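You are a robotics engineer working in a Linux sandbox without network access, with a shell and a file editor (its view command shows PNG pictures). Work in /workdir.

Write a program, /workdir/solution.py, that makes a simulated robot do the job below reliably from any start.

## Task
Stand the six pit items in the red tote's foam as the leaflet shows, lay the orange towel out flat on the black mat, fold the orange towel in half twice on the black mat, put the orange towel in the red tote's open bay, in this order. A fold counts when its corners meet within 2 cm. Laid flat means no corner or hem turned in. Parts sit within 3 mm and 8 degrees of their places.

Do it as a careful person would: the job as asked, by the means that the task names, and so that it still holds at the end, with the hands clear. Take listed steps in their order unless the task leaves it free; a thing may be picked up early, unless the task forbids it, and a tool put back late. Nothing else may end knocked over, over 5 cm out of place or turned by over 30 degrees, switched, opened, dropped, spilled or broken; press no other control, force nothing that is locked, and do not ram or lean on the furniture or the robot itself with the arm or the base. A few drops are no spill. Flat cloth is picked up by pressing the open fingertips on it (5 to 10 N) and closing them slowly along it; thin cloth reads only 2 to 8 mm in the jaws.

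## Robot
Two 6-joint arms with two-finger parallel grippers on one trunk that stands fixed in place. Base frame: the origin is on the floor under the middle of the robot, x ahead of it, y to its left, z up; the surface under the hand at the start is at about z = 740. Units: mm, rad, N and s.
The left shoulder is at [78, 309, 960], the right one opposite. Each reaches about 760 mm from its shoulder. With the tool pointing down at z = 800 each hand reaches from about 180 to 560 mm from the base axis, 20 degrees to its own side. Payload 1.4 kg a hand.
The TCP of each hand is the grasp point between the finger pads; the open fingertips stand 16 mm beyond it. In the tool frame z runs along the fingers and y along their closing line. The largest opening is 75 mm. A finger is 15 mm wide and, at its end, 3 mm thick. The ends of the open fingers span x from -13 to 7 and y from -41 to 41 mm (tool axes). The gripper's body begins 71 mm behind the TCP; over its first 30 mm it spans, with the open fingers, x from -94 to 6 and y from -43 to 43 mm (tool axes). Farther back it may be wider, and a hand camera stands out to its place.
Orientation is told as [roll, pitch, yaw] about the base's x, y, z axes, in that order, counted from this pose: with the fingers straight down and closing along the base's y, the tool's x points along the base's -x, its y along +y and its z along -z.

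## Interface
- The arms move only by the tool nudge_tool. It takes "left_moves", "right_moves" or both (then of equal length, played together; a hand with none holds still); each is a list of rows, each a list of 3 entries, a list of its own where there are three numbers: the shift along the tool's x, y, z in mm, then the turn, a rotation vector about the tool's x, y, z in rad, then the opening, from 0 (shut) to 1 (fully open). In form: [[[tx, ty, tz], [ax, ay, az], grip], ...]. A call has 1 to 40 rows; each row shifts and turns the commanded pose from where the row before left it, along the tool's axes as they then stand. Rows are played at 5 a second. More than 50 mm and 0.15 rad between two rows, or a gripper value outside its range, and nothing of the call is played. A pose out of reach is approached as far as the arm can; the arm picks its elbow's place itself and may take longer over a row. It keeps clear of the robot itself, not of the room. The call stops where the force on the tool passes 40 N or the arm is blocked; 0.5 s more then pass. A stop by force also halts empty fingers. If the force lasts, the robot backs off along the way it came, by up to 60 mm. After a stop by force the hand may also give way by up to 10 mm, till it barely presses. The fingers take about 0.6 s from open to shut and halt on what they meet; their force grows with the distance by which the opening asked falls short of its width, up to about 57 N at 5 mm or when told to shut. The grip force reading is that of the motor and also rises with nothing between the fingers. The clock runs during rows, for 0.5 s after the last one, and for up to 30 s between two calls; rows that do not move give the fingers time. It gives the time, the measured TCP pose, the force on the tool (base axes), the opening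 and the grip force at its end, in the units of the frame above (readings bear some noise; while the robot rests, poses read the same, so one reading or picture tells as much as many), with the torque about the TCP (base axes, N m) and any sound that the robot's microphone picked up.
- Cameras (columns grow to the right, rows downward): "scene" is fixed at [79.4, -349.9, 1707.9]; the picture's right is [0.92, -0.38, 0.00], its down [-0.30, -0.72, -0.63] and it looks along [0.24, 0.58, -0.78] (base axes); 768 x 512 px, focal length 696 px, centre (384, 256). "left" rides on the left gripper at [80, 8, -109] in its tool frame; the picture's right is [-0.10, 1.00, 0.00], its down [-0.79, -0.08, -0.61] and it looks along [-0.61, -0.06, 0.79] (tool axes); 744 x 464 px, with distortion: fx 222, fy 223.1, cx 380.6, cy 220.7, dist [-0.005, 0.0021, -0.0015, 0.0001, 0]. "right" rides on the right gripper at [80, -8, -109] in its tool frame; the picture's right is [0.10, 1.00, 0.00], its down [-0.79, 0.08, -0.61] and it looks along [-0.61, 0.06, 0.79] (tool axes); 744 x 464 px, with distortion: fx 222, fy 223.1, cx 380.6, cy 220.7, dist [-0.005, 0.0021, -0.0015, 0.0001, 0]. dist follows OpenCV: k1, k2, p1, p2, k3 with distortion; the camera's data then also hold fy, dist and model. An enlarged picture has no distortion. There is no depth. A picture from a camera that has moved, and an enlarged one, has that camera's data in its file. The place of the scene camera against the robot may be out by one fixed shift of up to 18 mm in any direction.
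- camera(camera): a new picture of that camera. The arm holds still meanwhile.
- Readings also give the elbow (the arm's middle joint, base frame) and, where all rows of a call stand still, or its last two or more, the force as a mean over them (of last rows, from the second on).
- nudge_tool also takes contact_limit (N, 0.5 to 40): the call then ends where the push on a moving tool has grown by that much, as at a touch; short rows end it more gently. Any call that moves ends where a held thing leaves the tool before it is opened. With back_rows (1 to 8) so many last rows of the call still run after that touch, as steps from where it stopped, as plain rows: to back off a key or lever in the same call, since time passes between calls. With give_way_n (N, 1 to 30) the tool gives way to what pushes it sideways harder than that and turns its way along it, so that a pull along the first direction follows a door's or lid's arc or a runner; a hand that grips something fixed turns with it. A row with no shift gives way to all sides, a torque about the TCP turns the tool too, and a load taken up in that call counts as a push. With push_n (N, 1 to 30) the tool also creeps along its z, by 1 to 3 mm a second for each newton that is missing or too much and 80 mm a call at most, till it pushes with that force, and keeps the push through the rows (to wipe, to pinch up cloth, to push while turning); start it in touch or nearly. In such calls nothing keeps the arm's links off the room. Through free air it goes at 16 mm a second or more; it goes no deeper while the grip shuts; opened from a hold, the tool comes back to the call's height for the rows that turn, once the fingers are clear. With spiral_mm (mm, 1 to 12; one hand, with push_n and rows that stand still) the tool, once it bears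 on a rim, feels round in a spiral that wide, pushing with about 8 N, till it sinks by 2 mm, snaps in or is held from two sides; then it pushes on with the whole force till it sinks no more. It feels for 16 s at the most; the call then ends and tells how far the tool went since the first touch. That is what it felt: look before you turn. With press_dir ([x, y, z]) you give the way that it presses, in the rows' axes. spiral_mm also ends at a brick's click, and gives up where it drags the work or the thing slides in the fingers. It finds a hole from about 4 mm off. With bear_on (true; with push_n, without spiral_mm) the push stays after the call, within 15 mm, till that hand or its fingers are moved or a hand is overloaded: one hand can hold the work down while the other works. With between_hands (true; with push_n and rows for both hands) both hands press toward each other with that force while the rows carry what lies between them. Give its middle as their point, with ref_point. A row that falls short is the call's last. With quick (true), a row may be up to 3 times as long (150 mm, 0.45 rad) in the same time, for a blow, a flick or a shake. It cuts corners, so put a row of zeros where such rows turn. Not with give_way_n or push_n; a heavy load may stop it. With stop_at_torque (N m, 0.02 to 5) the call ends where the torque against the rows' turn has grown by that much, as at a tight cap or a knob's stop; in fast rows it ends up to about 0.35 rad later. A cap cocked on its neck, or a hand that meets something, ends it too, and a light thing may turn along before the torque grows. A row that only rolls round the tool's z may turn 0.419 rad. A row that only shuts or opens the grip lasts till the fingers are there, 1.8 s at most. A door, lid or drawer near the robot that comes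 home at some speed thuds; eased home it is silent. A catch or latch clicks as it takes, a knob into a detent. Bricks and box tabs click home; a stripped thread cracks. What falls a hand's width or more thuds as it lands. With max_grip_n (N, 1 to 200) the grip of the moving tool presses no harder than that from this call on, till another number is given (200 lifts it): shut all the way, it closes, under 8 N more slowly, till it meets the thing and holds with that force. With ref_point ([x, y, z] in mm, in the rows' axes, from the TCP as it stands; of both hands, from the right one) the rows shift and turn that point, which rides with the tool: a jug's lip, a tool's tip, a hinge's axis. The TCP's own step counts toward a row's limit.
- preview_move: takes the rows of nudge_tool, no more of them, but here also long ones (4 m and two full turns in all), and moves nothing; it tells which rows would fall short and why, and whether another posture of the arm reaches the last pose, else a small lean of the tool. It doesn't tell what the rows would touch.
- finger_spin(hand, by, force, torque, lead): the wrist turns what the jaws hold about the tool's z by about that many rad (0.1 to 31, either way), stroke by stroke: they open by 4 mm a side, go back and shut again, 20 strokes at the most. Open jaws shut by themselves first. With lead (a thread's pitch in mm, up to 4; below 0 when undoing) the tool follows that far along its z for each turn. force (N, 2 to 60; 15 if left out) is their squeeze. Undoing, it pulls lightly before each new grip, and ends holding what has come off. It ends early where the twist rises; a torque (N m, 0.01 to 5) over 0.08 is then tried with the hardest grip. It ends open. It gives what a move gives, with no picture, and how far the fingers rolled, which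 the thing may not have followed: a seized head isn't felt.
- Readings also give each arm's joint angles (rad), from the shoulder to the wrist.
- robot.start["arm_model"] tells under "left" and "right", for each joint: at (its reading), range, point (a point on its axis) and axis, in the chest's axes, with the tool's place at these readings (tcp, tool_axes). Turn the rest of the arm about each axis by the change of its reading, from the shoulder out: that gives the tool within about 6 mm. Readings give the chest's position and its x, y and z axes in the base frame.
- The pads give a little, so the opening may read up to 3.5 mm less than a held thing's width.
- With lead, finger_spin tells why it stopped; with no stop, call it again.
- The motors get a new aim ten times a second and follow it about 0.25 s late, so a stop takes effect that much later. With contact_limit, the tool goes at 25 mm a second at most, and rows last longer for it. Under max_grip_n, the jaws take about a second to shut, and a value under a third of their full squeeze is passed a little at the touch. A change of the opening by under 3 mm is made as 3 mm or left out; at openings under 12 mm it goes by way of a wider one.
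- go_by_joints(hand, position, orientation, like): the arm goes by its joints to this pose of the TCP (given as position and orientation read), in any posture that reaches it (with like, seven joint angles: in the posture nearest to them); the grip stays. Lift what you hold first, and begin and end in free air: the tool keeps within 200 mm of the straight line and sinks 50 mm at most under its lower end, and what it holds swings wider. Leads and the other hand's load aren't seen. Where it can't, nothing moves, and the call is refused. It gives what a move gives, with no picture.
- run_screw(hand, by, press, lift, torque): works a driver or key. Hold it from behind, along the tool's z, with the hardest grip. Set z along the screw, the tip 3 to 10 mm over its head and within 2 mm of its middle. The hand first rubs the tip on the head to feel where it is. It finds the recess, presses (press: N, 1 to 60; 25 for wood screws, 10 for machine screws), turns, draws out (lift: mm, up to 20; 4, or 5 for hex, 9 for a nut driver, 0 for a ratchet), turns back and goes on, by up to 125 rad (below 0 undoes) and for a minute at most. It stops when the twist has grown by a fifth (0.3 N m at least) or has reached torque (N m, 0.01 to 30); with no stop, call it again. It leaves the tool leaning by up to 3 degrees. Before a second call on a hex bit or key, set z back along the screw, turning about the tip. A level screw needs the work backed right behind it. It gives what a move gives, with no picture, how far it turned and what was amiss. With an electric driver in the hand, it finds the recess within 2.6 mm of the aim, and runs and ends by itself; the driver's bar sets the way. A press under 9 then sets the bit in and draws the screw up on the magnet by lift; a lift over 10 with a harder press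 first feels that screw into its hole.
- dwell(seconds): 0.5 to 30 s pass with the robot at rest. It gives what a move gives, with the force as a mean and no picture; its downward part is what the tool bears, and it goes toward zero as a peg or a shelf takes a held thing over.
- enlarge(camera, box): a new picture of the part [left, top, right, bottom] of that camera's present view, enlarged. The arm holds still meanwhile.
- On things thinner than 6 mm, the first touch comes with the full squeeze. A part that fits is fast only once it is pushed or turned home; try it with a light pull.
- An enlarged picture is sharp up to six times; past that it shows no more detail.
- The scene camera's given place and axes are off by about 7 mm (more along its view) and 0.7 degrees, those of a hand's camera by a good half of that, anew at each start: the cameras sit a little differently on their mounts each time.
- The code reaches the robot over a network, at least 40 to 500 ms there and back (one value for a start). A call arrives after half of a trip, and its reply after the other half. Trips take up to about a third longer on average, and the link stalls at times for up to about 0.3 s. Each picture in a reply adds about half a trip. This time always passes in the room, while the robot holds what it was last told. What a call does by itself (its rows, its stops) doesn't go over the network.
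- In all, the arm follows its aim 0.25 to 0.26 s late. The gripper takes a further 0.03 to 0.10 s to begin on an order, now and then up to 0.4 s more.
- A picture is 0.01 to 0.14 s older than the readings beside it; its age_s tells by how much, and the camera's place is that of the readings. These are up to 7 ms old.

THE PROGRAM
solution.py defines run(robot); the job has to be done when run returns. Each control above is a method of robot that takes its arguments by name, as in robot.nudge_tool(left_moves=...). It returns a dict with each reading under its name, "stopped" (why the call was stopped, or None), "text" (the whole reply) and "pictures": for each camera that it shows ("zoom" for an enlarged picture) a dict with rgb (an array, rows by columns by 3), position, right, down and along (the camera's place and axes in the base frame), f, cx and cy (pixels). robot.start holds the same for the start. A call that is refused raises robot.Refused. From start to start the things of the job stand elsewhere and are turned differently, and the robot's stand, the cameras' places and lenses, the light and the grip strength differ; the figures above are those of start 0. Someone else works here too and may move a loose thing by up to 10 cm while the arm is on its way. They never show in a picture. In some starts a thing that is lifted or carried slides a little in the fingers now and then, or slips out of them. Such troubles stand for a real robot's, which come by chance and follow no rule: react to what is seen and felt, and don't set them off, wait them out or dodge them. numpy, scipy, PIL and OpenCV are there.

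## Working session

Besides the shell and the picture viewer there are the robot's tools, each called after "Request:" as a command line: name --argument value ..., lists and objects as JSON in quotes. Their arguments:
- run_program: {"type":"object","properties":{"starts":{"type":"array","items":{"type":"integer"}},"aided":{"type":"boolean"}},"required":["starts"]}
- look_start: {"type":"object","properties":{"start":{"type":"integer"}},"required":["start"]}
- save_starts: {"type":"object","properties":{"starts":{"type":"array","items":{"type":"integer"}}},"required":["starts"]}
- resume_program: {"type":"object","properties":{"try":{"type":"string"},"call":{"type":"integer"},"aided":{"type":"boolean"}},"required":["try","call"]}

Start 0 reads:
time_s: 0.0
left_position: [277.9, 422.8, 1004.1]
left_orientation: [-0.007, -0.002, 0.005]
left_wrist_force: [0.6, 0.6, -0.2]
left_torque: [0.0, -0.01, 0.0]
left_gripper_width: 74.9
left_grip_force: 0.1
left_joint angles: [-0.443, 0.07, 0.0, 1.658, 1.415, 1.564, -0.44]
left_elbow: [94.8, 316.0, 1223.0]
right_position: [398.3, -301.9, 884.6]
right_orientation: [-0.002, -0.005, 0.0]
right_wrist_force: [0.2, 0.5, -0.2]
right_torque: [0.01, -0.01, 0.01]
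right_gripper_width: 74.9
right_grip_force: 0.1
right_joint angles: [-0.003, 0.468, 0.0, 1.628, 1.042, 1.573, -0.003]
right_elbow: [199.1, -301.0, 1195.9]
chest position: [-0.0, 0.0, 959.9]
chest axes: [[1.0, 0.0, 0.0], [0.0, 1.0, 0.0], [0.0, 0.0, 1.0]]
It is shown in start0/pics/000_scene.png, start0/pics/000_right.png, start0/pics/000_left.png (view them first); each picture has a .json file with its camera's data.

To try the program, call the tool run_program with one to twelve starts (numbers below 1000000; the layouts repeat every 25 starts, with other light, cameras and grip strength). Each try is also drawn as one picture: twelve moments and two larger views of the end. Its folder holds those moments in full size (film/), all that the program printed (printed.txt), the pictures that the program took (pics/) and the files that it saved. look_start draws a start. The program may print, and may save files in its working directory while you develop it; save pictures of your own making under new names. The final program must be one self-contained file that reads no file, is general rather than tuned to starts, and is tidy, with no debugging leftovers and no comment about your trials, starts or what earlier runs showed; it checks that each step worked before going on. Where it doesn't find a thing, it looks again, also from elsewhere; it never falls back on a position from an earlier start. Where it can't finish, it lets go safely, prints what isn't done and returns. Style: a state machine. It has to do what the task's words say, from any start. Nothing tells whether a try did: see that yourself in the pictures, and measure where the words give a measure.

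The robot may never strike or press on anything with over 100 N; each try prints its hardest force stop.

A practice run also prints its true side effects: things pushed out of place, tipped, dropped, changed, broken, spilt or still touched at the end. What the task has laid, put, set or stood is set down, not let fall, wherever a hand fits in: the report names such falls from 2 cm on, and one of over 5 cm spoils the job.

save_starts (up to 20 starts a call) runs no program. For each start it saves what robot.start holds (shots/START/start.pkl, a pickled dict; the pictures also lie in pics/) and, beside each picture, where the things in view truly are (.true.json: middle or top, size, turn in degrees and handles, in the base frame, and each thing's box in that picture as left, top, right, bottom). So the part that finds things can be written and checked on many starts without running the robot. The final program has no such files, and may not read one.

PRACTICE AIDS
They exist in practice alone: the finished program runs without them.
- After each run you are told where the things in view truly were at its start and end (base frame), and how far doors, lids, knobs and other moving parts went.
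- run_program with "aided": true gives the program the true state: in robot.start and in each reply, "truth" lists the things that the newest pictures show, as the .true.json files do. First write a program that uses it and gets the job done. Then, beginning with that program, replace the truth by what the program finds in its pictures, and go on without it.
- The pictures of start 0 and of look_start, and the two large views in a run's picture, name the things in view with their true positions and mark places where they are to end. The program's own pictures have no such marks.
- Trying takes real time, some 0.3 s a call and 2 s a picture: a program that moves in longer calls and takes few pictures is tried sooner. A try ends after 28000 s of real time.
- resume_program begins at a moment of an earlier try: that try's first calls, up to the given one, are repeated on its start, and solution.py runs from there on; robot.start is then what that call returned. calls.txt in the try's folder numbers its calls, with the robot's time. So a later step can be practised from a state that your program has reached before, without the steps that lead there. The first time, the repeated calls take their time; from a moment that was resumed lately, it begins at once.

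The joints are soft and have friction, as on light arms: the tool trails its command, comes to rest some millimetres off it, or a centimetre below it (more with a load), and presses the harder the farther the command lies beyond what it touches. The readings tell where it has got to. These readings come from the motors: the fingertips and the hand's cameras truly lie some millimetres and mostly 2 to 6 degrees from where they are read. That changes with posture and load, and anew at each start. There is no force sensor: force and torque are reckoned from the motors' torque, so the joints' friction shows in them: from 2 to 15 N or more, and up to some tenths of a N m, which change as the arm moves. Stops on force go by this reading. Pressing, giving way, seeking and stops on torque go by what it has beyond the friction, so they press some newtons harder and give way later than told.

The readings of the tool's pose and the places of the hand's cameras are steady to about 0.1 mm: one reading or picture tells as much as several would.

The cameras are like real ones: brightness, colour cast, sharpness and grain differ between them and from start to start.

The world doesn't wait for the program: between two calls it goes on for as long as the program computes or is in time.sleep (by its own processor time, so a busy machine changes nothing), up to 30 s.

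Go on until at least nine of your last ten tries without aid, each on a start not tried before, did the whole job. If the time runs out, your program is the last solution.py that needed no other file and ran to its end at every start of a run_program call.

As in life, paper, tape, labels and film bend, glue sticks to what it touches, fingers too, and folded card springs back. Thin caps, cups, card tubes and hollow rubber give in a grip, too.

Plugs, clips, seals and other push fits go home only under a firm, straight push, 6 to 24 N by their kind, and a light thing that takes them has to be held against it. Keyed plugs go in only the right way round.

```bash
cd /workdir; ls -laR . | head -50; cat start0/pics/*.json; nproc; free -g; python3 -c "import cv2, scipy, numpy; print(cv2.__version__, scipy.__version__, numpy.__version__)"; python3 --version
```

```text
.:
total 16
drwxr-xr-x  4 agent agent 4096 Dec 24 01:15 .
drwxr-xr-x 22 root  root  4096 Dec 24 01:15 ..
drwxr-xr-x  2 agent agent 4096 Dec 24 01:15 pics
drwxr-xr-x  3 agent agent 4096 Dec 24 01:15 start0

./pics:
total 8
drwxr-xr-x 2 agent agent 4096 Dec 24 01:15 .
drwxr-xr-x 4 agent agent 4096 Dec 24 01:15 ..

./start0:
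total 12
drwxr-xr-x 3 agent agent 4096 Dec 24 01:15 .
drwxr-xr-x 4 agent agent 4096 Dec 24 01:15 ..
drwxr-xr-x 2 agent agent 4096 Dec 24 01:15 pics

./start0/pics:
total 1652
drwxr-xr-x 2 agent agent   4096 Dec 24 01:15 .
drwxr-xr-x 3 agent agent   4096 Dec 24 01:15 ..
-rw-r--r-- 1 agent agent    275 Jan  1  1970 000_left.json
-rw-r--r-- 1 agent agent 528990 Jan  1  1970 000_left.png
-rw-r--r-- 1 agent agent    275 Jan  1  1970 000_right.json
-rw-r--r-- 1 agent agent 500016 Jan  1  1970 000_right.png
-rw-r--r-- 1 agent agent    196 Jan  1  1970 000_scene.json
-rw-r--r-- 1 agent agent 631773 Jan  1  1970 000_scene.png
{"position": [196.7, 430.9, 1113.6], "right": [0.0939, 0.9955, -0.007], "down": [0.7845, -0.0696, 0.6162], "along": [0.6131, -0.0634, -0.7875], "f": 222.0, "cx": 380.6, "cy": 220.7, "fy": 223.1, "dist": [-0.005, 0.0021, -0.0015, 0.0001, 0], "model": "radial", "age_s": 0.036}{"position": [319.1, -308.8, 993.4], "right": [-0.0958, 0.9954, -0.0019], "down": [0.7824, 0.0765, 0.6181], "along": [0.6154, 0.0577, -0.7861], "f": 222.0, "cx": 380.6, "cy": 220.7, "fy": 223.1, "dist": [-0.005, 0.0021, -0.0015, 0.0001, 0], "model": "radial", "age_s": 0.035}{"position": [79.4, -349.9, 1707.9], "right": [0.9238, -0.3829, 0.0], "down": [-0.2969, -0.7163, -0.6314], "along": [0.2418, 0.5833, -0.7754], "f": 695.7, "cx": 384.0, "cy": 256.0, "age_s": 0.047}2
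               total        used        free      shared  buff/cache   available
Mem:               3           0           3           0           0           3
Swap:              0           0           0
4.12.0 1.16.1 2.3.5
Python 3.13.15
```

View /workdir/start0/pics/000_scene.png

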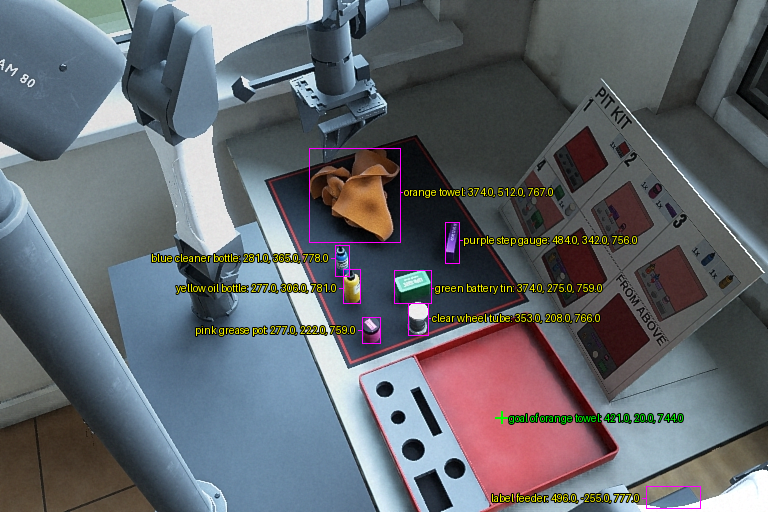

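View /workdir/start0/pics/000_right.png

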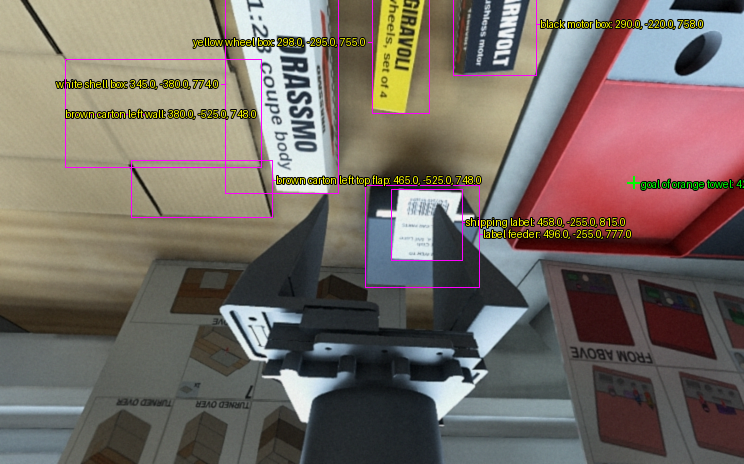

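View /workdir/start0/pics/000_left.png

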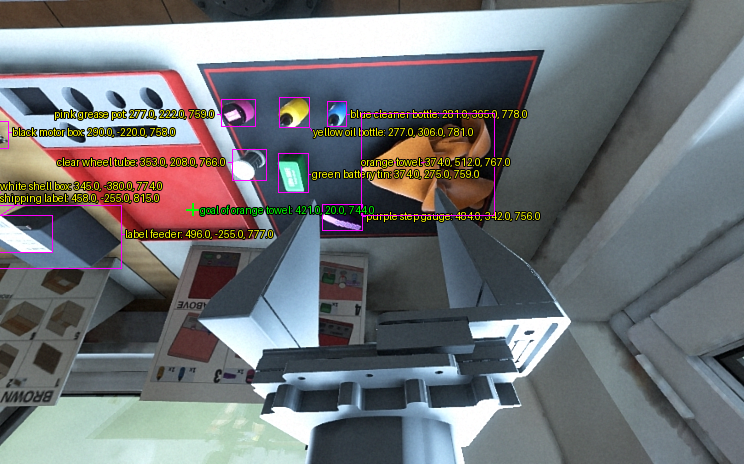

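Request:
save_starts --starts '[0,1,2,3,4,5,6,7,8,9,10,11]'

```text
shots/0: start.pkl, pics/000_scene.true.json, pics/000_right.true.json, pics/000_left.true.json
shots/1: start.pkl, pics/000_scene.true.json, pics/000_right.true.json, pics/000_left.true.json
shots/2: start.pkl, pics/000_scene.true.json, pics/000_right.true.json, pics/000_left.true.json
shots/3: start.pkl, pics/000_scene.true.json, pics/000_right.true.json, pics/000_left.true.json
shots/4: start.pkl, pics/000_scene.true.json, pics/000_right.true.json, pics/000_left.true.json
shots/5: start.pkl, pics/000_scene.true.json, pics/000_right.true.json, pics/000_left.true.json
shots/6: start.pkl, pics/000_scene.true.json, pics/000_right.true.json, pics/000_left.true.json
shots/7: start.pkl, pics/000_scene.true.json, pics/000_right.true.json, pics/000_left.true.json
shots/8: start.pkl, pics/000_scene.true.json, pics/000_right.true.json, pics/000_left.true.json
shots/9: start.pkl, pics/000_scene.true.json, pics/000_right.true.json, pics/000_left.true.json
shots/10: start.pkl, pics/000_scene.true.json, pics/000_right.true.json, pics/000_left.true.json
shots/11: start.pkl, pics/000_scene.true.json, pics/000_right.true.json, pics/000_left.true.json
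```

Request:
look_start --start 1

```text
time_s: 0.0
left_position: [332.2, 213.8, 983.4]
left_orientation: [0.002, -0.002, 0.0]
left_wrist_force: [0.1, 0.3, -0.1]
left_torque: [0.01, 0.01, -0.01]
left_gripper_width: 75.0
left_grip_force: 0.1
left_joint angles: [0.267, 0.211, 0.0, 1.578, 1.353, 1.573, 0.267]
left_elbow: [133.1, 280.1, 1217.9]
right_position: [267.1, -52.9, 984.4]
right_orientation: [0.009, 0.0, 0.002]
right_wrist_force: [0.2, 0.2, -0.1]
right_torque: [0.01, -0.03, -0.02]
right_gripper_width: 75.0
right_grip_force: 0.1
right_joint angles: [0.775, 0.304, 0.0, 1.457, 1.375, 1.564, 0.773]
right_elbow: [131.0, -231.0, 1212.1]
chest position: [-0.1, 0.1, 960.0]
chest axes: [[1.0, -0.0002, 0.0], [0.0002, 1.0, 0.0], [0.0, 0.0, 1.0]]
pictures: runs/002_start1/pics/000_scene.png, runs/002_start1/pics/000_right.png, runs/002_start1/pics/000_left.png
```

```bash
cd /workdir; cat shots/0/pics/000_scene.true.json; echo; cat shots/0/pics/000_left.true.json; echo; python3 -c "
import pickle
d=pickle.load(open('shots/0/start.pkl','rb'))
for k,v in d.items():
    if k=='pictures':
        for c,p in v.items(): print(c,{a:(b if a!='rgb' else b.shape) for a,b in p.items()})
    else: print(k,repr(v))
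"
```

```text
{"time_s": 0.0, "things": [{"name": "yellow oil bottle", "centre": [277.0, 306.0, 781.0], "size": [26.0, 26.0, 78.0], "yaw": 70.0, "tilt": 0, "foot_top_z": [742.0, 820.0], "box": [343, 269, 360, 303]}, {"name": "blue cleaner bottle", "centre": [281.0, 365.0, 778.0], "size": [21.0, 21.0, 72.0], "yaw": -3.0, "tilt": 0, "foot_top_z": [742.0, 814.0], "box": [335, 245, 349, 276]}, {"name": "clear wheel tube", "centre": [353.0, 208.0, 766.0], "size": [32.0, 32.0, 48.0], "yaw": -60.0, "tilt": 0, "foot_top_z": [742.0, 790.0], "box": [408, 303, 428, 335]}, {"name": "green battery tin", "centre": [374.0, 275.0, 759.0], "size": [56.0, 32.0, 34.0], "yaw": 177.0, "tilt": 0, "foot_top_z": [742.0, 776.0], "box": [394, 270, 431, 303]}, {"name": "purple step gauge", "centre": [484.0, 342.0, 756.0], "size": [80.0, 14.0, 29.0], "yaw": -124.0, "tilt": 0, "foot_top_z": [742.0, 771.0], "box": [445, 222, 459, 263]}, {"name": "pink grease pot", "centre": [277.0, 222.0, 759.0], "size": [28.0, 28.0, 35.0], "yaw": 105.0, "tilt": 0, "foot_top_z": [742.0, 777.0], "box": [362, 317, 380, 343]}, {"name": "orange towel", "centre": [374.0, 512.0, 767.0], "corners": [[463.0, 537.0, 772.0], [453.0, 615.0, 759.0], [291.0, 561.0, 753.0], [368.0, 393.0, 763.0]], "top_z": 826.0, "own_corners": [[292.0, 547.0, 745.0], [391.0, 441.0, 745.0], [310.0, 493.0, 765.0], [466.0, 610.0, 750.0]], "lies_open": 0.22, "box": [309, 148, 400, 242]}, {"name": "black mat", "top": [385.0, 410.0, 742.0], "size": [460.0, 330.0], "yaw": -90.0}, {"name": "red tote's open bay", "top": [421.0, 20.0, 744.0], "size": [246.0, 194.0], "yaw": -90.0}, {"name": "shipping label", "centre": [458.0, -255.0, 815.0], "size": [60.0, 90.0, 0.0], "yaw": -90.0, "tilt": 0, "foot_top_z": [814.0, 816.0]}, {"name": "white shell box", "centre":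 [345.0, -380.0, 774.0], "size": [160.0, 50.0, 68.0], "yaw": 0.0, "tilt": 0, "foot_top_z": [740.0, 808.0]}, {"name": "label feeder", "centre": [496.0, -255.0, 777.0], "size": [120.0, 118.0, 75.0], "yaw": -90.0, "tilt": 0, "foot_top_z": [740.0, 815.0], "box": [646, 486, 700, 508]}, {"name": "yellow wheel box", "centre": [298.0, -295.0, 755.0], "size": [112.0, 32.0, 30.0], "yaw": -4.0, "tilt": 0, "foot_top_z": [740.0, 770.0]}, {"name": "black motor box", "centre": [290.0, -220.0, 758.0], "size": [58.0, 42.0, 36.0], "yaw": 7.0, "tilt": 0, "foot_top_z": [740.0, 776.0]}, {"name": "brown carton left wall", "centre": [380.0, -525.0, 748.0], "moves": "turns", "axis": [-1.0, 0.0, 0.0], "pivot": [380.0, -600.0, 749.0], "now": 2.0, "shut_open": [90.0, 0.0]}, {"name": "brown carton left top flap", "centre": [465.0, -525.0, 748.0], "handles": [[495.0, -525.0, 748.0]], "moves": "turns", "axis": [0.0, 1.0, -0.03], "pivot": [427.0, -525.0, 748.0], "now": 0.0, "shut_open": [90.0, 0.0]}]}
{"time_s": 0.0, "things": [{"name": "yellow oil bottle", "centre": [277.0, 306.0, 781.0], "size": [26.0, 26.0, 78.0], "yaw": 70.0, "tilt": 0, "foot_top_z": [742.0, 820.0], "box": [279, 97, 309, 127]}, {"name": "blue cleaner bottle", "centre": [281.0, 365.0, 778.0], "size": [21.0, 21.0, 72.0], "yaw": -3.0, "tilt": 0, "foot_top_z": [742.0, 814.0], "box": [327, 101, 346, 126]}, {"name": "clear wheel tube", "centre": [353.0, 208.0, 766.0], "size": [32.0, 32.0, 48.0], "yaw": -60.0, "tilt": 0, "foot_top_z": [742.0, 790.0], "box": [232, 149, 266, 180]}, {"name": "green battery tin", "centre": [374.0, 275.0, 759.0], "size": [56.0, 32.0, 34.0], "yaw": 177.0, "tilt": 0, "foot_top_z": [742.0, 776.0], "box": [278, 153, 308, 192]}, {"name": "purple step gauge", "centre": [484.0, 342.0, 756.0], "size": [80.0, 14.0, 29.0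], "yaw": -124.0, "tilt": 0, "foot_top_z": [742.0, 771.0], "box": [322, 204, 362, 230]}, {"name": "pink grease pot", "centre": [277.0, 222.0, 759.0], "size": [28.0, 28.0, 35.0], "yaw": 105.0, "tilt": 0, "foot_top_z": [742.0, 777.0], "box": [221, 99, 255, 126]}, {"name": "orange towel", "centre": [374.0, 512.0, 767.0], "corners": [[463.0, 537.0, 772.0], [453.0, 615.0, 759.0], [291.0, 561.0, 753.0], [368.0, 393.0, 763.0]], "top_z": 826.0, "own_corners": [[292.0, 547.0, 745.0], [391.0, 441.0, 745.0], [310.0, 493.0, 765.0], [466.0, 610.0, 750.0]], "lies_open": 0.22, "box": [361, 113, 494, 215]}, {"name": "black mat", "top": [385.0, 410.0, 742.0], "size": [460.0, 330.0], "yaw": -90.0}, {"name": "red tote's open bay", "top": [421.0, 20.0, 744.0], "size": [246.0, 194.0], "yaw": -90.0}, {"name": "shipping label", "centre": [458.0, -255.0, 815.0], "size": [60.0, 90.0, 0.0], "yaw": -90.0, "tilt": 0, "foot_top_z": [814.0, 816.0], "box": [-17, 215, 52, 252]}, {"name": "white shell box", "centre": [345.0, -380.0, 774.0], "size": [160.0, 50.0, 68.0], "yaw": 0.0, "tilt": 0, "foot_top_z": [740.0, 808.0], "box": [-17, 191, -8, 202]}, {"name": "label feeder", "centre": [496.0, -255.0, 777.0], "size": [120.0, 118.0, 75.0], "yaw": -90.0, "tilt": 0, "foot_top_z": [740.0, 815.0], "box": [-17, 205, 121, 268]}, {"name": "yellow wheel box", "centre": [298.0, -295.0, 755.0], "size": [112.0, 32.0, 30.0], "yaw": -4.0, "tilt": 0, "foot_top_z": [740.0, 770.0]}, {"name": "black motor box", "centre": [290.0, -220.0, 758.0], "size": [58.0, 42.0, 36.0], "yaw": 7.0, "tilt": 0, "foot_top_z": [740.0, 776.0], "box": [-18, 121, 8, 148]}, {"name": "brown carton left wall", "centre": [380.0, -525.0, 748.0], "moves": "turns", "axis": [-1.0, 0.0, 0.0], "pivot": [380.0, -600.0, 749.0], "now": 2.0, "shut_open": [90.0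, 0.0]}, {"name": "brown carton left top flap", "centre": [465.0, -525.0, 748.0], "handles": [[495.0, -525.0, 748.0]], "moves": "turns", "axis": [0.0, 1.0, -0.03], "pivot": [427.0, -525.0, 748.0], "now": 0.0, "shut_open": [90.0, 0.0]}]}
stopped None
text 'time_s: 0.0\nleft_position: [277.9, 422.8, 1004.1]\nleft_orientation: [-0.007, -0.002, 0.005]\nleft_wrist_force: [0.6, 0.6, -0.2]\nleft_torque: [0.0, -0.01, 0.0]\nleft_gripper_width: 74.9\nleft_grip_force: 0.1\nleft_joint angles: [-0.443, 0.07, 0.0, 1.658, 1.415, 1.564, -0.44]\nleft_elbow: [94.8, 316.0, 1223.0]\nright_position: [398.3, -301.9, 884.6]\nright_orientation: [-0.002, -0.005, 0.0]\nright_wrist_force: [0.2, 0.5, -0.2]\nright_torque: [0.01, -0.01, 0.01]\nright_gripper_width: 74.9\nright_grip_force: 0.1\nright_joint angles: [-0.003, 0.468, 0.0, 1.628, 1.042, 1.573, -0.003]\nright_elbow: [199.1, -301.0, 1195.9]\nchest position: [-0.0, 0.0, 959.9]\nchest axes: [[1.0, 0.0, 0.0], [0.0, 1.0, 0.0], [0.0, 0.0, 1.0]]'
time_s 0.0
left_position [277.9, 422.8, 1004.1]
left_orientation [-0.007, -0.002, 0.005]
left_wrist_force [0.6, 0.6, -0.2]
left_torque [0.0, -0.01, 0.0]
left_gripper_width 74.9
left_grip_force 0.1
left_joint angles [-0.443, 0.07, 0.0, 1.658, 1.415, 1.564, -0.44]
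left_elbow [94.8, 316.0, 1223.0]
right_position [398.3, -301.9, 884.6]
right_orientation [-0.002, -0.005, 0.0]
right_wrist_force [0.2, 0.5, -0.2]
right_torque [0.01, -0.01, 0.01]
right_gripper_width 74.9
right_grip_force 0.1
right_joint angles [-0.003, 0.468, 0.0, 1.628, 1.042, 1.573, -0.003]
right_elbow [199.1, -301.0, 1195.9]
chest position [-0.0, 0.0, 959.9]
chest axes [[1.0, 0.0, 0.0], [0.0, 1.0, 0.0], [0.0, 0.0, 1.0]]
scene {'position': array([  79.4, -349.9, 1707.9]), 'right': array([ 0.9238, -0.3829,  0.    ]), 'down': array([-0.2969, -0.7163, -0.6314]), 'along': array([ 0.2418,  0.5833, -0.7754]), 'f': 695.7, 'cx': 384.0, 'cy': 256.0, 'age_s': 0.047, 'rgb': (512, 768, 3)}
right {'position': array([ 319.1, -308.8,  993.4]), 'right': array([-0.0958,  0.9954, -0.0019]), 'down': array([0.7824, 0.0765, 0.6181]), 'along': array([ 0.6154,  0.0577, -0.7861]), 'f': 222.0, 'cx': 380.6, 'cy': 220.7, 'fy': 223.1, 'dist': array([-0.005 ,  0.0021, -0.0015,  0.0001,  0.    ]), 'model': 'radial', 'age_s': 0.035, 'rgb': (464, 744, 3)}
left {'position': array([ 196.7,  430.9, 1113.6]), 'right': array([ 0.0939,  0.9955, -0.007 ]), 'down': array([ 0.7845, -0.0696,  0.6162]), 'along': array([ 0.6131, -0.0634, -0.7875]), 'f': 222.0, 'cx': 380.6, 'cy': 220.7, 'fy': 223.1, 'dist': array([-0.005 ,  0.0021, -0.0015,  0.0001,  0.    ]), 'model': 'radial', 'age_s': 0.036, 'rgb': (464, 744, 3)}
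arm_model {'left': {'at': [-0.44366, 0.06912, 0.0, 1.65841, 1.41546, 1.56312, -0.43912], 'range': [[-2.58309, 3.01942], [-1.53589, 2.05949], [0.0, 0.0], [0.03491, 3.05433], [-1.53589, 1.53589], [0.03491, 3.10669], [-2.05949, 2.05949]], 'point': [[60.0, 300.0, -40.9], [78.1, 308.6, 0.0], [78.1, 308.6, 0.0], [94.6, 316.4, 263.4], [321.6, 424.3, 284.4], [357.2, 441.2, 210.3], [321.6, 424.0, 175.1]], 'axis': [[0.0, 0.0, -1.0], [-0.4292, 0.9032, 0.0], [0.0, 0.0, 0.0], [-0.4292, 0.9032, 0.0], [-0.4292, 0.9032, 0.0], [0.9032, 0.4292, -0.0014], [-0.002, 0.0076, 1.0]], 'slides': [False, False, False, False, False, False, False], 'tcp': [277.8, 422.8, 44.0], 'tool_axes': [[-1.0, -0.0046, -0.002], [-0.0045, 1.0, -0.0076], [0.002, -0.0076, -1.0]]}, 'right': {'at': [-0.00419, 0.46705, 0.0, 1.62769, 1.04179, 1.57202, -0.00367], 'range': [[-2.58309, 3.01942], [-1.53589, 2.05949], [0.0, 0.0], [0.03491, 3.05433], [-1.53589, 1.53589], [0.03491, 3.10669], [-2.05949, 2.05949]], 'point': [[60.0, -300.0, -40.9], [80.0, -300.1, 0.0], [80.0, -300.1, 0.0], [198.8, -300.6, 235.7], [441.0, -301.6, 165.1], [480.9, -301.8, 91.3], [441.6, -301.7, 55.8]], 'axis': [[0.0, 0.0, 1.0], [0.0043, 1.0, 0.0], [0.0, 0.0, 0.0], [0.0043, 1.0, 0.0], [0.0043, 1.0, 0.0], [-1.0, 0.0043, -0.0052], [0.0052, -0.0012, -1.0]], 'slides': [False, False, False, False, False, False, False], 'tcp': [398.2, -301.8, -75.4], 'tool_axes': [[-1.0, 0.0006, -0.0052], [0.0006, 1.0, -0.0012], [0.0052, -0.0012, -1.0]]}}
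```

View /workdir/runs/002_start1/pics/000_scene.png

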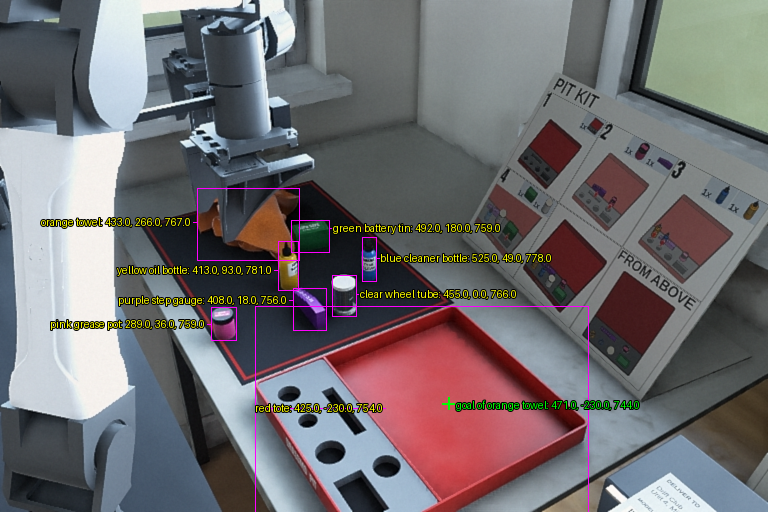

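Request:
save_starts --starts '[12,13,14,15,16,17,18,19,20,21,22,23,24,25,26,27,28,29,30,31]'

```text
shots/12: start.pkl, pics/000_scene.true.json, pics/000_right.true.json, pics/000_left.true.json
shots/13: start.pkl, pics/000_scene.true.json, pics/000_right.true.json, pics/000_left.true.json
shots/14: start.pkl, pics/000_scene.true.json, pics/000_right.true.json, pics/000_left.true.json
shots/15: start.pkl, pics/000_scene.true.json, pics/000_right.true.json, pics/000_left.true.json
shots/16: start.pkl, pics/000_scene.true.json, pics/000_right.true.json, pics/000_left.true.json
shots/17: start.pkl, pics/000_scene.true.json, pics/000_right.true.json, pics/000_left.true.json
shots/18: start.pkl, pics/000_scene.true.json, pics/000_right.true.json, pics/000_left.true.json
shots/19: start.pkl, pics/000_scene.true.json, pics/000_right.true.json, pics/000_left.true.json
shots/20: start.pkl, pics/000_scene.true.json, pics/000_right.true.json, pics/000_left.true.json
shots/21: start.pkl, pics/000_scene.true.json, pics/000_right.true.json, pics/000_left.true.json
shots/22: start.pkl, pics/000_scene.true.json, pics/000_right.true.json, pics/000_left.true.json
shots/23: start.pkl, pics/000_scene.true.json, pics/000_right.true.json, pics/000_left.true.json
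shots/24: start.pkl, pics/000_scene.true.json, pics/000_right.true.json, pics/000_left.true.json
shots/25: start.pkl, pics/000_scene.true.json, pics/000_right.true.json, pics/000_left.true.json
shots/26: start.pkl, pics/000_scene.true.json, pics/000_right.true.json, pics/000_left.true.json
shots/27: start.pkl, pics/000_scene.true.json, pics/000_right.true.json, pics/000_left.true.json
shots/28: start.pkl, pics/000_scene.true.json, pics/000_right.true.json, pics/000_left.true.json
shots/29: start.pkl, pics/000_scene.true.json, pics/000_right.true.json, pics/000_left.true.json
shots/30: start.pkl, pics/000_scene.true.json, pics/000_right.true.json, pics/000_left.true.json
shots/31: start.pkl, pics/000_scene.true.json, pics/000_right.true.json, pics/000_left.true.json
```

```bash
cd /workdir; mkdir -p dev; cat > dev/summ.py <<'E'
import pickle,json,glob,numpy as np
for s in range(32):
    try: d=pickle.load(open(f'shots/{s}/start.pkl','rb'))
    except: continue
    T={}
    for f in glob.glob(f'shots/{s}/pics/*.true.json'):
        for t in json.load(open(f))['things']: T[t['name']]=t
    sc=d['pictures']['scene']
    print('==',s,'cam',sc['position'],sc['along'],sc['f'],'L',d['left_position'],'R',d['right_position'], 'chest',d['chest position'])
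    for n,t in T.items():
        if any(k in n for k in ['bottle','tube','tin','gauge','pot','mat','tote']):
            print('    ',n,t.get('centre',t.get('top')),t.get('size'),t.get('yaw'))
        elif 'towel' in n: print('    ',n,t['centre'],t['own_corners'],t['top_z'],t['lies_open'])
    print('    others',[n for n in T if not any(k in n for k in ['bottle','tube','tin','gauge','pot','mat','tote','towel'])])
E
python3 dev/summ.py | head -170
```

```text
== 0 cam [  79.4 -349.9 1707.9] [ 0.2418  0.5833 -0.7754] 695.7 L [277.9, 422.8, 1004.1] R [398.3, -301.9, 884.6] chest [-0.0, 0.0, 959.9]
     yellow oil bottle [277.0, 306.0, 781.0] [26.0, 26.0, 78.0] 70.0
     blue cleaner bottle [281.0, 365.0, 778.0] [21.0, 21.0, 72.0] -3.0
     clear wheel tube [353.0, 208.0, 766.0] [32.0, 32.0, 48.0] -60.0
     green battery tin [374.0, 275.0, 759.0] [56.0, 32.0, 34.0] 177.0
     purple step gauge [484.0, 342.0, 756.0] [80.0, 14.0, 29.0] -124.0
     pink grease pot [277.0, 222.0, 759.0] [28.0, 28.0, 35.0] 105.0
     orange towel [374.0, 512.0, 767.0] [[292.0, 547.0, 745.0], [391.0, 441.0, 745.0], [310.0, 493.0, 765.0], [466.0, 610.0, 750.0]] 826.0 0.22
     black mat [385.0, 410.0, 742.0] [460.0, 330.0] -90.0
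     red tote's open bay [421.0, 20.0, 744.0] [246.0, 194.0] -90.0
    others ['shipping label', 'white shell box', 'label feeder', 'yellow wheel box', 'black motor box', 'brown carton left wall', 'brown carton left top flap']
== 1 cam [  82.3 -718.2 1352.6] [ 0.4417  0.7118 -0.5461] 703.4 L [332.2, 213.8, 983.4] R [267.1, -52.9, 984.4] chest [-0.1, 0.1, 960.0]
     yellow oil bottle [413.0, 93.0, 781.0] [26.0, 26.0, 78.0] 48.0
     blue cleaner bottle [525.0, 49.0, 778.0] [21.0, 21.0, 72.0] -31.0
     clear wheel tube [455.0, 0.0, 766.0] [32.0, 32.0, 48.0] -134.0
     green battery tin [492.0, 180.0, 759.0] [56.0, 32.0, 34.0] -11.0
     purple step gauge [408.0, 18.0, 756.0] [80.0, 14.0, 29.0] -91.0
     pink grease pot [289.0, 36.0, 759.0] [28.0, 28.0, 35.0] -20.0
     orange towel [433.0, 266.0, 767.0] [[349.0, 308.0, 745.0], [451.0, 195.0, 745.0], [368.0, 248.0, 761.0], [529.0, 362.0, 749.0]] 825.0 0.22
     black mat [435.0, 160.0, 742.0] [460.0, 330.0] -90.0
     red tote's open bay [471.0, -230.0, 744.0] [246.0, 194.0] -90.0
     red tote [425.0, -230.0, 754.0] [260.0, 300.0, 28.0] -90.0
    others []
== 2 cam [ 266.7 -633.  1522. ] [ 0.2502  0.6013 -0.7588] 703.4 L [294.1, 262.1, 983.6] R [269.5, -44.0, 983.3] chest [-0.1, 0.0, 959.9]
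     yellow oil bottle [331.0, 49.0, 781.0] [26.0, 26.0, 78.0] -98.0
     blue cleaner bottle [533.0, 77.0, 778.0] [21.0, 21.0, 72.0] 140.0
     clear wheel tube [435.0, 94.0, 766.0] [32.0, 32.0, 48.0] -50.0
     green battery tin [536.0, 157.0, 759.0] [56.0, 32.0, 34.0] -40.0
     purple step gauge [372.0, 60.0, 756.0] [80.0, 14.0, 29.0] -88.0
     pink grease pot [284.0, -58.0, 759.0] [28.0, 28.0, 35.0] 54.0
     orange towel [460.0, 268.0, 768.0] [[373.0, 310.0, 745.0], [477.0, 198.0, 745.0], [396.0, 250.0, 769.0], [551.0, 367.0, 746.0]] 826.0 0.22
     black mat [435.0, 160.0, 742.0] [460.0, 330.0] -90.0
     red tote's open bay [471.0, -230.0, 744.0] [246.0, 194.0] -90.0
     red tote [425.0, -230.0, 754.0] [260.0, 300.0, 28.0] -90.0
    others []
== 3 cam [  -96.5 -1106.8  1120.7] [ 0.4322  0.8774 -0.2084] 703.4 L [331.3, 271.6, 983.8] R [269.5, -36.2, 984.3] chest [-0.0, 0.0, 959.8]
     yellow oil bottle [509.0, 101.0, 781.0] [26.0, 26.0, 78.0] -39.0
     blue cleaner bottle [441.0, 123.0, 778.0] [21.0, 21.0, 72.0] 15.0
     clear wheel tube [567.0, 47.0, 766.0] [32.0, 32.0, 48.0] -61.0
     green battery tin [308.0, 168.0, 759.0] [56.0, 32.0, 34.0] 118.0
     purple step gauge [334.0, -5.0, 756.0] [80.0, 14.0, 29.0] 116.0
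     pink grease pot [354.0, 104.0, 759.0] [28.0, 28.0, 35.0] -4.0
     orange towel [467.0, 226.0, 769.0] [[385.0, 270.0, 745.0], [477.0, 152.0, 745.0], [413.0, 222.0, 804.0], [565.0, 315.0, 745.0]] 846.0 0.21
     black mat [435.0, 160.0, 742.0] [460.0, 330.0] -90.0
     red tote's open bay [471.0, -230.0, 744.0] [246.0, 194.0] -90.0
     red tote [425.0, -230.0, 754.0] [260.0, 300.0, 28.0] -90.0
    others ['second window handle']
== 4 cam [  15.5   23.6 1456.1] [ 0.3421  0.1317 -0.9304] 297.9 L [323.0, 367.5, 983.6] R [271.0, 33.0, 983.6] chest [-0.1, -0.2, 959.9]
     yellow oil bottle [398.0, 262.0, 781.0] [26.0, 26.0, 78.0] 93.0
     blue cleaner bottle [275.0, 307.0, 778.0] [21.0, 21.0, 72.0] -126.0
     clear wheel tube [500.0, 234.0, 766.0] [32.0, 32.0, 48.0] -123.0
     green battery tin [432.0, 339.0, 759.0] [56.0, 32.0, 34.0] 46.0
     purple step gauge [295.0, 365.0, 756.0] [80.0, 14.0, 29.0] 3.0
     pink grease pot [347.0, 231.0, 759.0] [28.0, 28.0, 35.0] -23.0
     orange towel [374.0, 511.0, 767.0] [[292.0, 547.0, 745.0], [392.0, 441.0, 745.0], [311.0, 493.0, 765.0], [467.0, 610.0, 750.0]] 826.0 0.22
     black mat [385.0, 410.0, 742.0] [460.0, 330.0] -90.0
     red tote's open bay [422.0, 20.0, 744.0] [246.0, 194.0] -90.0
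     red tote [375.0, 20.0, 754.0] [260.0, 300.0, 28.0] -90.0
    others ['black motor box', 'shipping label', 'yellow wheel box', 'label feeder', 'pit kit leaflet']
== 5 cam [ 277.5   99.1 1823.1] [ 0.2138 -0.0316 -0.9764] 703.4 L [292.8, 162.3, 983.9] R [265.7, -65.5, 983.9] chest [0.0, 0.1, 960.0]
     yellow oil bottle [489.0, 16.0, 781.0] [26.0, 26.0, 78.0] 135.0
     blue cleaner bottle [486.0, 103.0, 778.0] [21.0, 21.0, 72.0] 135.0
     clear wheel tube [395.0, -11.0, 766.0] [32.0, 32.0, 48.0] -113.0
     green battery tin [326.0, -44.0, 759.0] [56.0, 32.0, 34.0] -143.0
     purple step gauge [586.0, 17.0, 756.0] [80.0, 14.0, 29.0] -87.0
     pink grease pot [435.0, 102.0, 759.0] [28.0, 28.0, 35.0] -92.0
     orange towel [397.0, 260.0, 768.0] [[314.0, 300.0, 745.0], [415.0, 189.0, 746.0], [336.0, 245.0, 766.0], [493.0, 356.0, 753.0]] 826.0 0.22
     black mat [435.0, 160.0, 742.0] [460.0, 330.0] -90.0
     red tote's open bay [471.0, -230.0, 744.0] [246.0, 194.0] -90.0
     red tote [425.0, -230.0, 754.0] [260.0, 300.0, 28.0] -90.0
    others []
== 6 cam [ 578.5  469.5 1631.5] [-0.1884 -0.4891 -0.8517] 517.4 L [262.4, 79.6, 983.7] R [301.1, -145.6, 1013.5] chest [0.1, 0.1, 960.2]
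     yellow oil bottle [468.0, -137.0, 781.0] [26.0, 26.0, 78.0] 44.0
     blue cleaner bottle [479.0, -77.0, 778.0] [21.0, 21.0, 72.0] -105.0
     clear wheel tube [402.0, -82.0, 766.0] [32.0, 32.0, 48.0] -17.0
     green battery tin [443.0, -27.0, 759.0] [56.0, 32.0, 34.0] -45.0
     purple step gauge [341.0, -36.0, 756.0] [80.0, 14.0, 29.0] 45.0
     pink grease pot [556.0, -104.0, 759.0] [28.0, 28.0, 35.0] -19.0
     orange towel [626.0, 98.0, 767.0] [[593.0, 181.0, 745.0], [589.0, 35.0, 745.0], [568.0, 129.0, 765.0], [761.0, 102.0, 750.0]] 826.0 0.22
     black mat [562.0, 18.0, 742.0] [460.0, 330.0] -135.0
     red tote's open bay [312.0, -284.0, 744.0] [246.0, 194.0] -135.0
     red tote [279.0, -251.0, 754.0] [260.0, 300.0, 28.0] -135.0
    others ['pit kit leaflet', 'shipping label']
== 7 cam [  50.7 -697.5 1347.3] [ 0.4752  0.6962 -0.538 ] 703.4 L [321.1, 228.3, 983.9] R [315.9, -104.4, 984.0] chest [-0.1, -0.1, 960.0]
     yellow oil bottle [562.0, 3.0, 781.0] [26.0, 26.0, 78.0] 48.0
     blue cleaner bottle [400.0, -24.0, 778.0] [21.0, 21.0, 72.0] -173.0
     clear wheel tube [499.0, 16.0, 766.0] [32.0, 32.0, 48.0] -129.0
     green battery tin [350.0, 51.0, 759.0] [56.0, 32.0, 34.0] 110.0
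     purple step gauge [543.0, -47.0, 756.0] [80.0, 14.0, 29.0] 12.0
     pink grease pot [416.0, 111.0, 759.0] [28.0, 28.0, 35.0] 163.0
     orange towel [433.0, 267.0, 768.0] [[349.0, 310.0, 745.0], [449.0, 196.0, 746.0], [369.0, 251.0, 767.0], [530.0, 360.0, 749.0]] 826.0 0.22
     black mat [435.0, 160.0, 742.0] [460.0, 330.0] -90.0
     red tote's open bay [471.0, -230.0, 744.0] [246.0, 194.0] -90.0
     red tote [425.0, -230.0, 754.0] [260.0, 300.0, 28.0] -90.0
    others ['black motor box']
== 8 cam [  21.  -412.  1666.5] [ 0.3676  0.4132 -0.8332] 628.8 L [311.2, 243.3, 983.1] R [290.6, -415.3, 981.9] chest [0.1, -0.1, 960.0]
     yellow oil bottle [395.0, 5.0, 781.0] [26.0, 26.0, 78.0] -61.0
     blue cleaner bottle [443.0, -21.0, 778.0] [21.0, 21.0, 72.0] 70.0
     clear wheel tube [310.0, -39.0, 766.0] [32.0, 32.0, 48.0] -48.0
     green battery tin [407.0, 69.0, 759.0] [56.0, 32.0, 34.0] 157.0
     purple step gauge [303.0, 96.0, 756.0] [80.0, 14.0, 29.0] 81.0
     pink grease pot [367.0, -51.0, 759.0] [28.0, 28.0, 35.0] -149.0
     orange towel [443.0, 260.0, 768.0] [[365.0, 308.0, 745.0], [454.0, 188.0, 745.0], [376.0, 246.0, 767.0], [547.0, 346.0, 749.0]] 827.0 0.22
     black mat [435.0, 160.0, 742.0] [460.0, 330.0] -90.0
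     red tote's open bay [471.0, -230.0, 744.0] [246.0, 194.0] -90.0
     red tote [425.0, -230.0, 754.0] [260.0, 300.0, 28.0] -90.0
    others ['black motor box', 'yellow wheel box', 'shipping label', 'white shell box', 'label feeder', 'brown carton left bottom flap']
== 9 cam [ 600.5  441.3 1636.8] [-0.1846 -0.4604 -0.8683] 517.8 L [254.6, 101.2, 1011.9] R [312.4, -119.6, 983.6] chest [-0.2, 0.0, 959.9]
     yellow oil bottle [516.0, -78.0, 781.0] [26.0, 26.0, 78.0] 30.0
     blue cleaner bottle [446.0, -113.0, 778.0] [21.0, 21.0, 72.0] -125.0
     clear wheel tube [436.0, 63.0, 766.0] [32.0, 32.0, 48.0] 22.0
     green battery tin [528.0, -18.0, 759.0] [56.0, 32.0, 34.0] -42.0
     purple step gauge [347.0, -32.0, 756.0] [80.0, 14.0, 29.0] -122.0
     pink grease pot [405.0, -61.0, 759.0] [28.0, 28.0, 35.0] -141.0
     orange towel [626.0, 98.0, 767.0] [[593.0, 181.0, 745.0], [589.0, 35.0, 745.0], [568.0, 129.0, 765.0], [761.0, 102.0, 750.0]] 826.0 0.22
     black mat [562.0, 18.0, 742.0] [460.0, 330.0] -135.0
     red tote's open bay [312.0, -284.0, 744.0] [246.0, 194.0] -135.0
     red tote [279.0, -251.0, 754.0] [260.0, 300.0, 28.0] -135.0
    others []
== 10 cam [ 195.8  313.2 1815.7] [ 0.1803  0.0456 -0.9826] 690.8 L [315.6, 415.5, 983.6] R [272.5, 20.8, 983.5] chest [0.2, 0.0, 960.2]
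     yellow oil bottle [327.0, 294.0, 781.0] [26.0, 26.0, 78.0] 131.0
     blue cleaner bottle [484.0, 376.0, 778.0] [21.0, 21.0, 72.0] 18.0
     clear wheel tube [260.0, 295.0, 766.0] [32.0, 32.0, 48.0] -177.0
     green battery tin [311.0, 379.0, 759.0] [56.0, 32.0, 34.0] 169.0
     purple step gauge [478.0, 206.0, 756.0] [80.0, 14.0, 29.0] 56.0
     pink grease pot [434.0, 284.0, 759.0] [28.0, 28.0, 35.0] 49.0
     orange towel [374.0, 511.0, 767.0] [[292.0, 547.0, 745.0], [392.0, 441.0, 745.0], [311.0, 493.0, 765.0], [467.0, 610.0, 750.0]] 826.0 0.22
     black mat [385.0, 410.0, 742.0] [460.0, 330.0] -90.0
     red tote's open bay [422.0, 20.0, 744.0] [246.0, 194.0] -90.0
     red tote [375.0, 20.0, 754.0] [260.0, 300.0, 28.0] -90.0
    others ['black motor box', 'shipping label', 'yellow wheel box', 'label feeder']
== 11 cam [ 122.2  263.8 1799.8] [ 0.216   0.0932 -0.9719] 663.6 L [247.3, 361.0, 983.2] R [272.1, 9.3, 985.0] chest [-0.1, 0.2, 960.1]
     yellow oil bottle [294.0, 328.0, 781.0] [26.0, 26.0, 78.0] 159.0
     blue cleaner bottle [473.0, 242.0, 778.0] [21.0, 21.0, 72.0] -24.0
     clear wheel tube [554.0, 193.0, 766.0] [32.0, 32.0, 48.0] -65.0
     green battery tin [415.0, 239.0, 759.0] [56.0, 32.0, 34.0] -103.0
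     purple step gauge [330.0, 244.0, 756.0] [80.0, 14.0, 29.0] 128.0
     pink grease pot [476.0, 299.0, 759.0] [28.0, 28.0, 35.0] -146.0
     orange towel [374.0, 512.0, 767.0] [[292.0, 547.0, 745.0], [391.0, 441.0, 745.0], [310.0, 493.0, 765.0], [466.0, 610.0, 750.0]] 826.0 0.22
     black mat [385.0, 410.0, 742.0] [460.0, 330.0] -90.0
     red tote's open bay [421.0, 20.0, 744.0] [246.0, 194.0] -90.0
     red tote [375.0, 20.0, 754.0] [260.0, 300.0, 28.0] -90.0
    others ['black motor box', 'shipping label', 'yellow wheel box', 'label feeder', 'white shell box']
== 12 cam [ 158.5 -607.2 1477.4] [ 0.461   0.6247 -0.6302] 670.6 L [282.7, 177.6, 1014.8] R [268.6, -54.2, 984.2] chest [0.1, 0.1, 960.0]
     yellow oil bottle [522.0, 83.0, 781.0] [26.0, 26.0, 78.0] -64.0
     blue cleaner bottle [415.0, 115.0, 778.0] [21.0, 21.0, 72.0] -91.0
     clear wheel tube [547.0, 0.0, 766.0] [32.0, 32.0, 48.0] -122.0
     green battery tin [401.0, 41.0, 759.0] [56.0, 32.0, 34.0] 177.0
     purple step gauge [373.0, -43.0, 757.0] [80.0, 14.0, 29.0] 172.0
     pink grease pot [657.0, 134.0, 759.0] [28.0, 28.0, 35.0] -145.0
     orange towel [544.0, 270.0, 767.0] [[461.0, 312.0, 745.0], [560.0, 198.0, 745.0], [480.0, 254.0, 768.0], [639.0, 365.0, 753.0]] 826.0 0.22
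     black mat [535.0, 160.0, 742.0] [460.0, 330.0] -90.0
     red tote's open bay [571.0, -230.0, 744.0] [246.0, 194.0] -90.0
     red tote [525.0, -230.0, 754.0] [260.0, 300.0, 28.0] -90.0
    others []
== 13 cam [-545.1 -253.3 1710.4] [ 0.7883  0.0034 -0.6153] 703.4 L [270.5, 40.5, 1010.1] R [287.7, -269.9, 983.3] chest [-0.1, -0.0, 960.1]
     yellow oil bottle [401.0, -118.0, 781.0] [26.0, 26.0, 78.0] -67.0
     blue cleaner bottle [475.0, -156.0, 778.0] [21.0, 21.0, 72.0] -69.0
     clear wheel tube [430.0, -252.0, 766.0] [32.0, 32.0, 48.0] -56.0
     green battery tin [634.0, -163.0, 759.0] [56.0, 32.0, 34.0] -132.0
     purple step gauge [498.0, -80.0, 756.0] [80.0, 14.0, 29.0] 131.0
     pink grease pot [486.0, -276.0, 759.0] [28.0, 28.0, 35.0] 135.0
     orange towel [626.0, -44.0, 767.0] [[593.0, 39.0, 745.0], [589.0, -106.0, 745.0], [568.0, -13.0, 765.0], [761.0, -40.0, 750.0]] 826.0 0.22
     black mat [562.0, -124.0, 742.0] [460.0, 330.0] -135.0
     red tote's open bay [312.0, -425.0, 744.0] [246.0, 194.0] -135.0
     red tote [279.0, -392.0, 754.0] [260.0, 300.0, 28.0] -135.0
    others ['black motor box', 'shipping label']
== 14 cam [ 224.  -585.8 1508.2] [ 0.2857  0.6817 -0.6735] 597.5 L [286.1, 273.1, 983.2] R [267.7, -49.6, 984.1] chest [0.2, 0.1, 960.1]
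     yellow oil bottle [531.0, 49.0, 781.0] [26.0, 26.0, 78.0] 57.0
     blue cleaner bottle [443.0, 7.0, 778.0] [21.0, 21.0, 72.0] 1.0Traceback (most recent call last):
  File "/workdir/dev/summ.py", line 13, in <module>
    elif 'towel' in n: print('    ',n,t['centre'],t['own_corners'],t['top_z'],t['lies_open'])
                       ~~~~~^^^^^^^^^^^^^^^^^^^^^^^^^^^^^^^^^^^^^^^^^^^^^^^^^^^^^^^^^^^^^^^^^
BrokenPipeError: [Errno 32] Broken pipe
```

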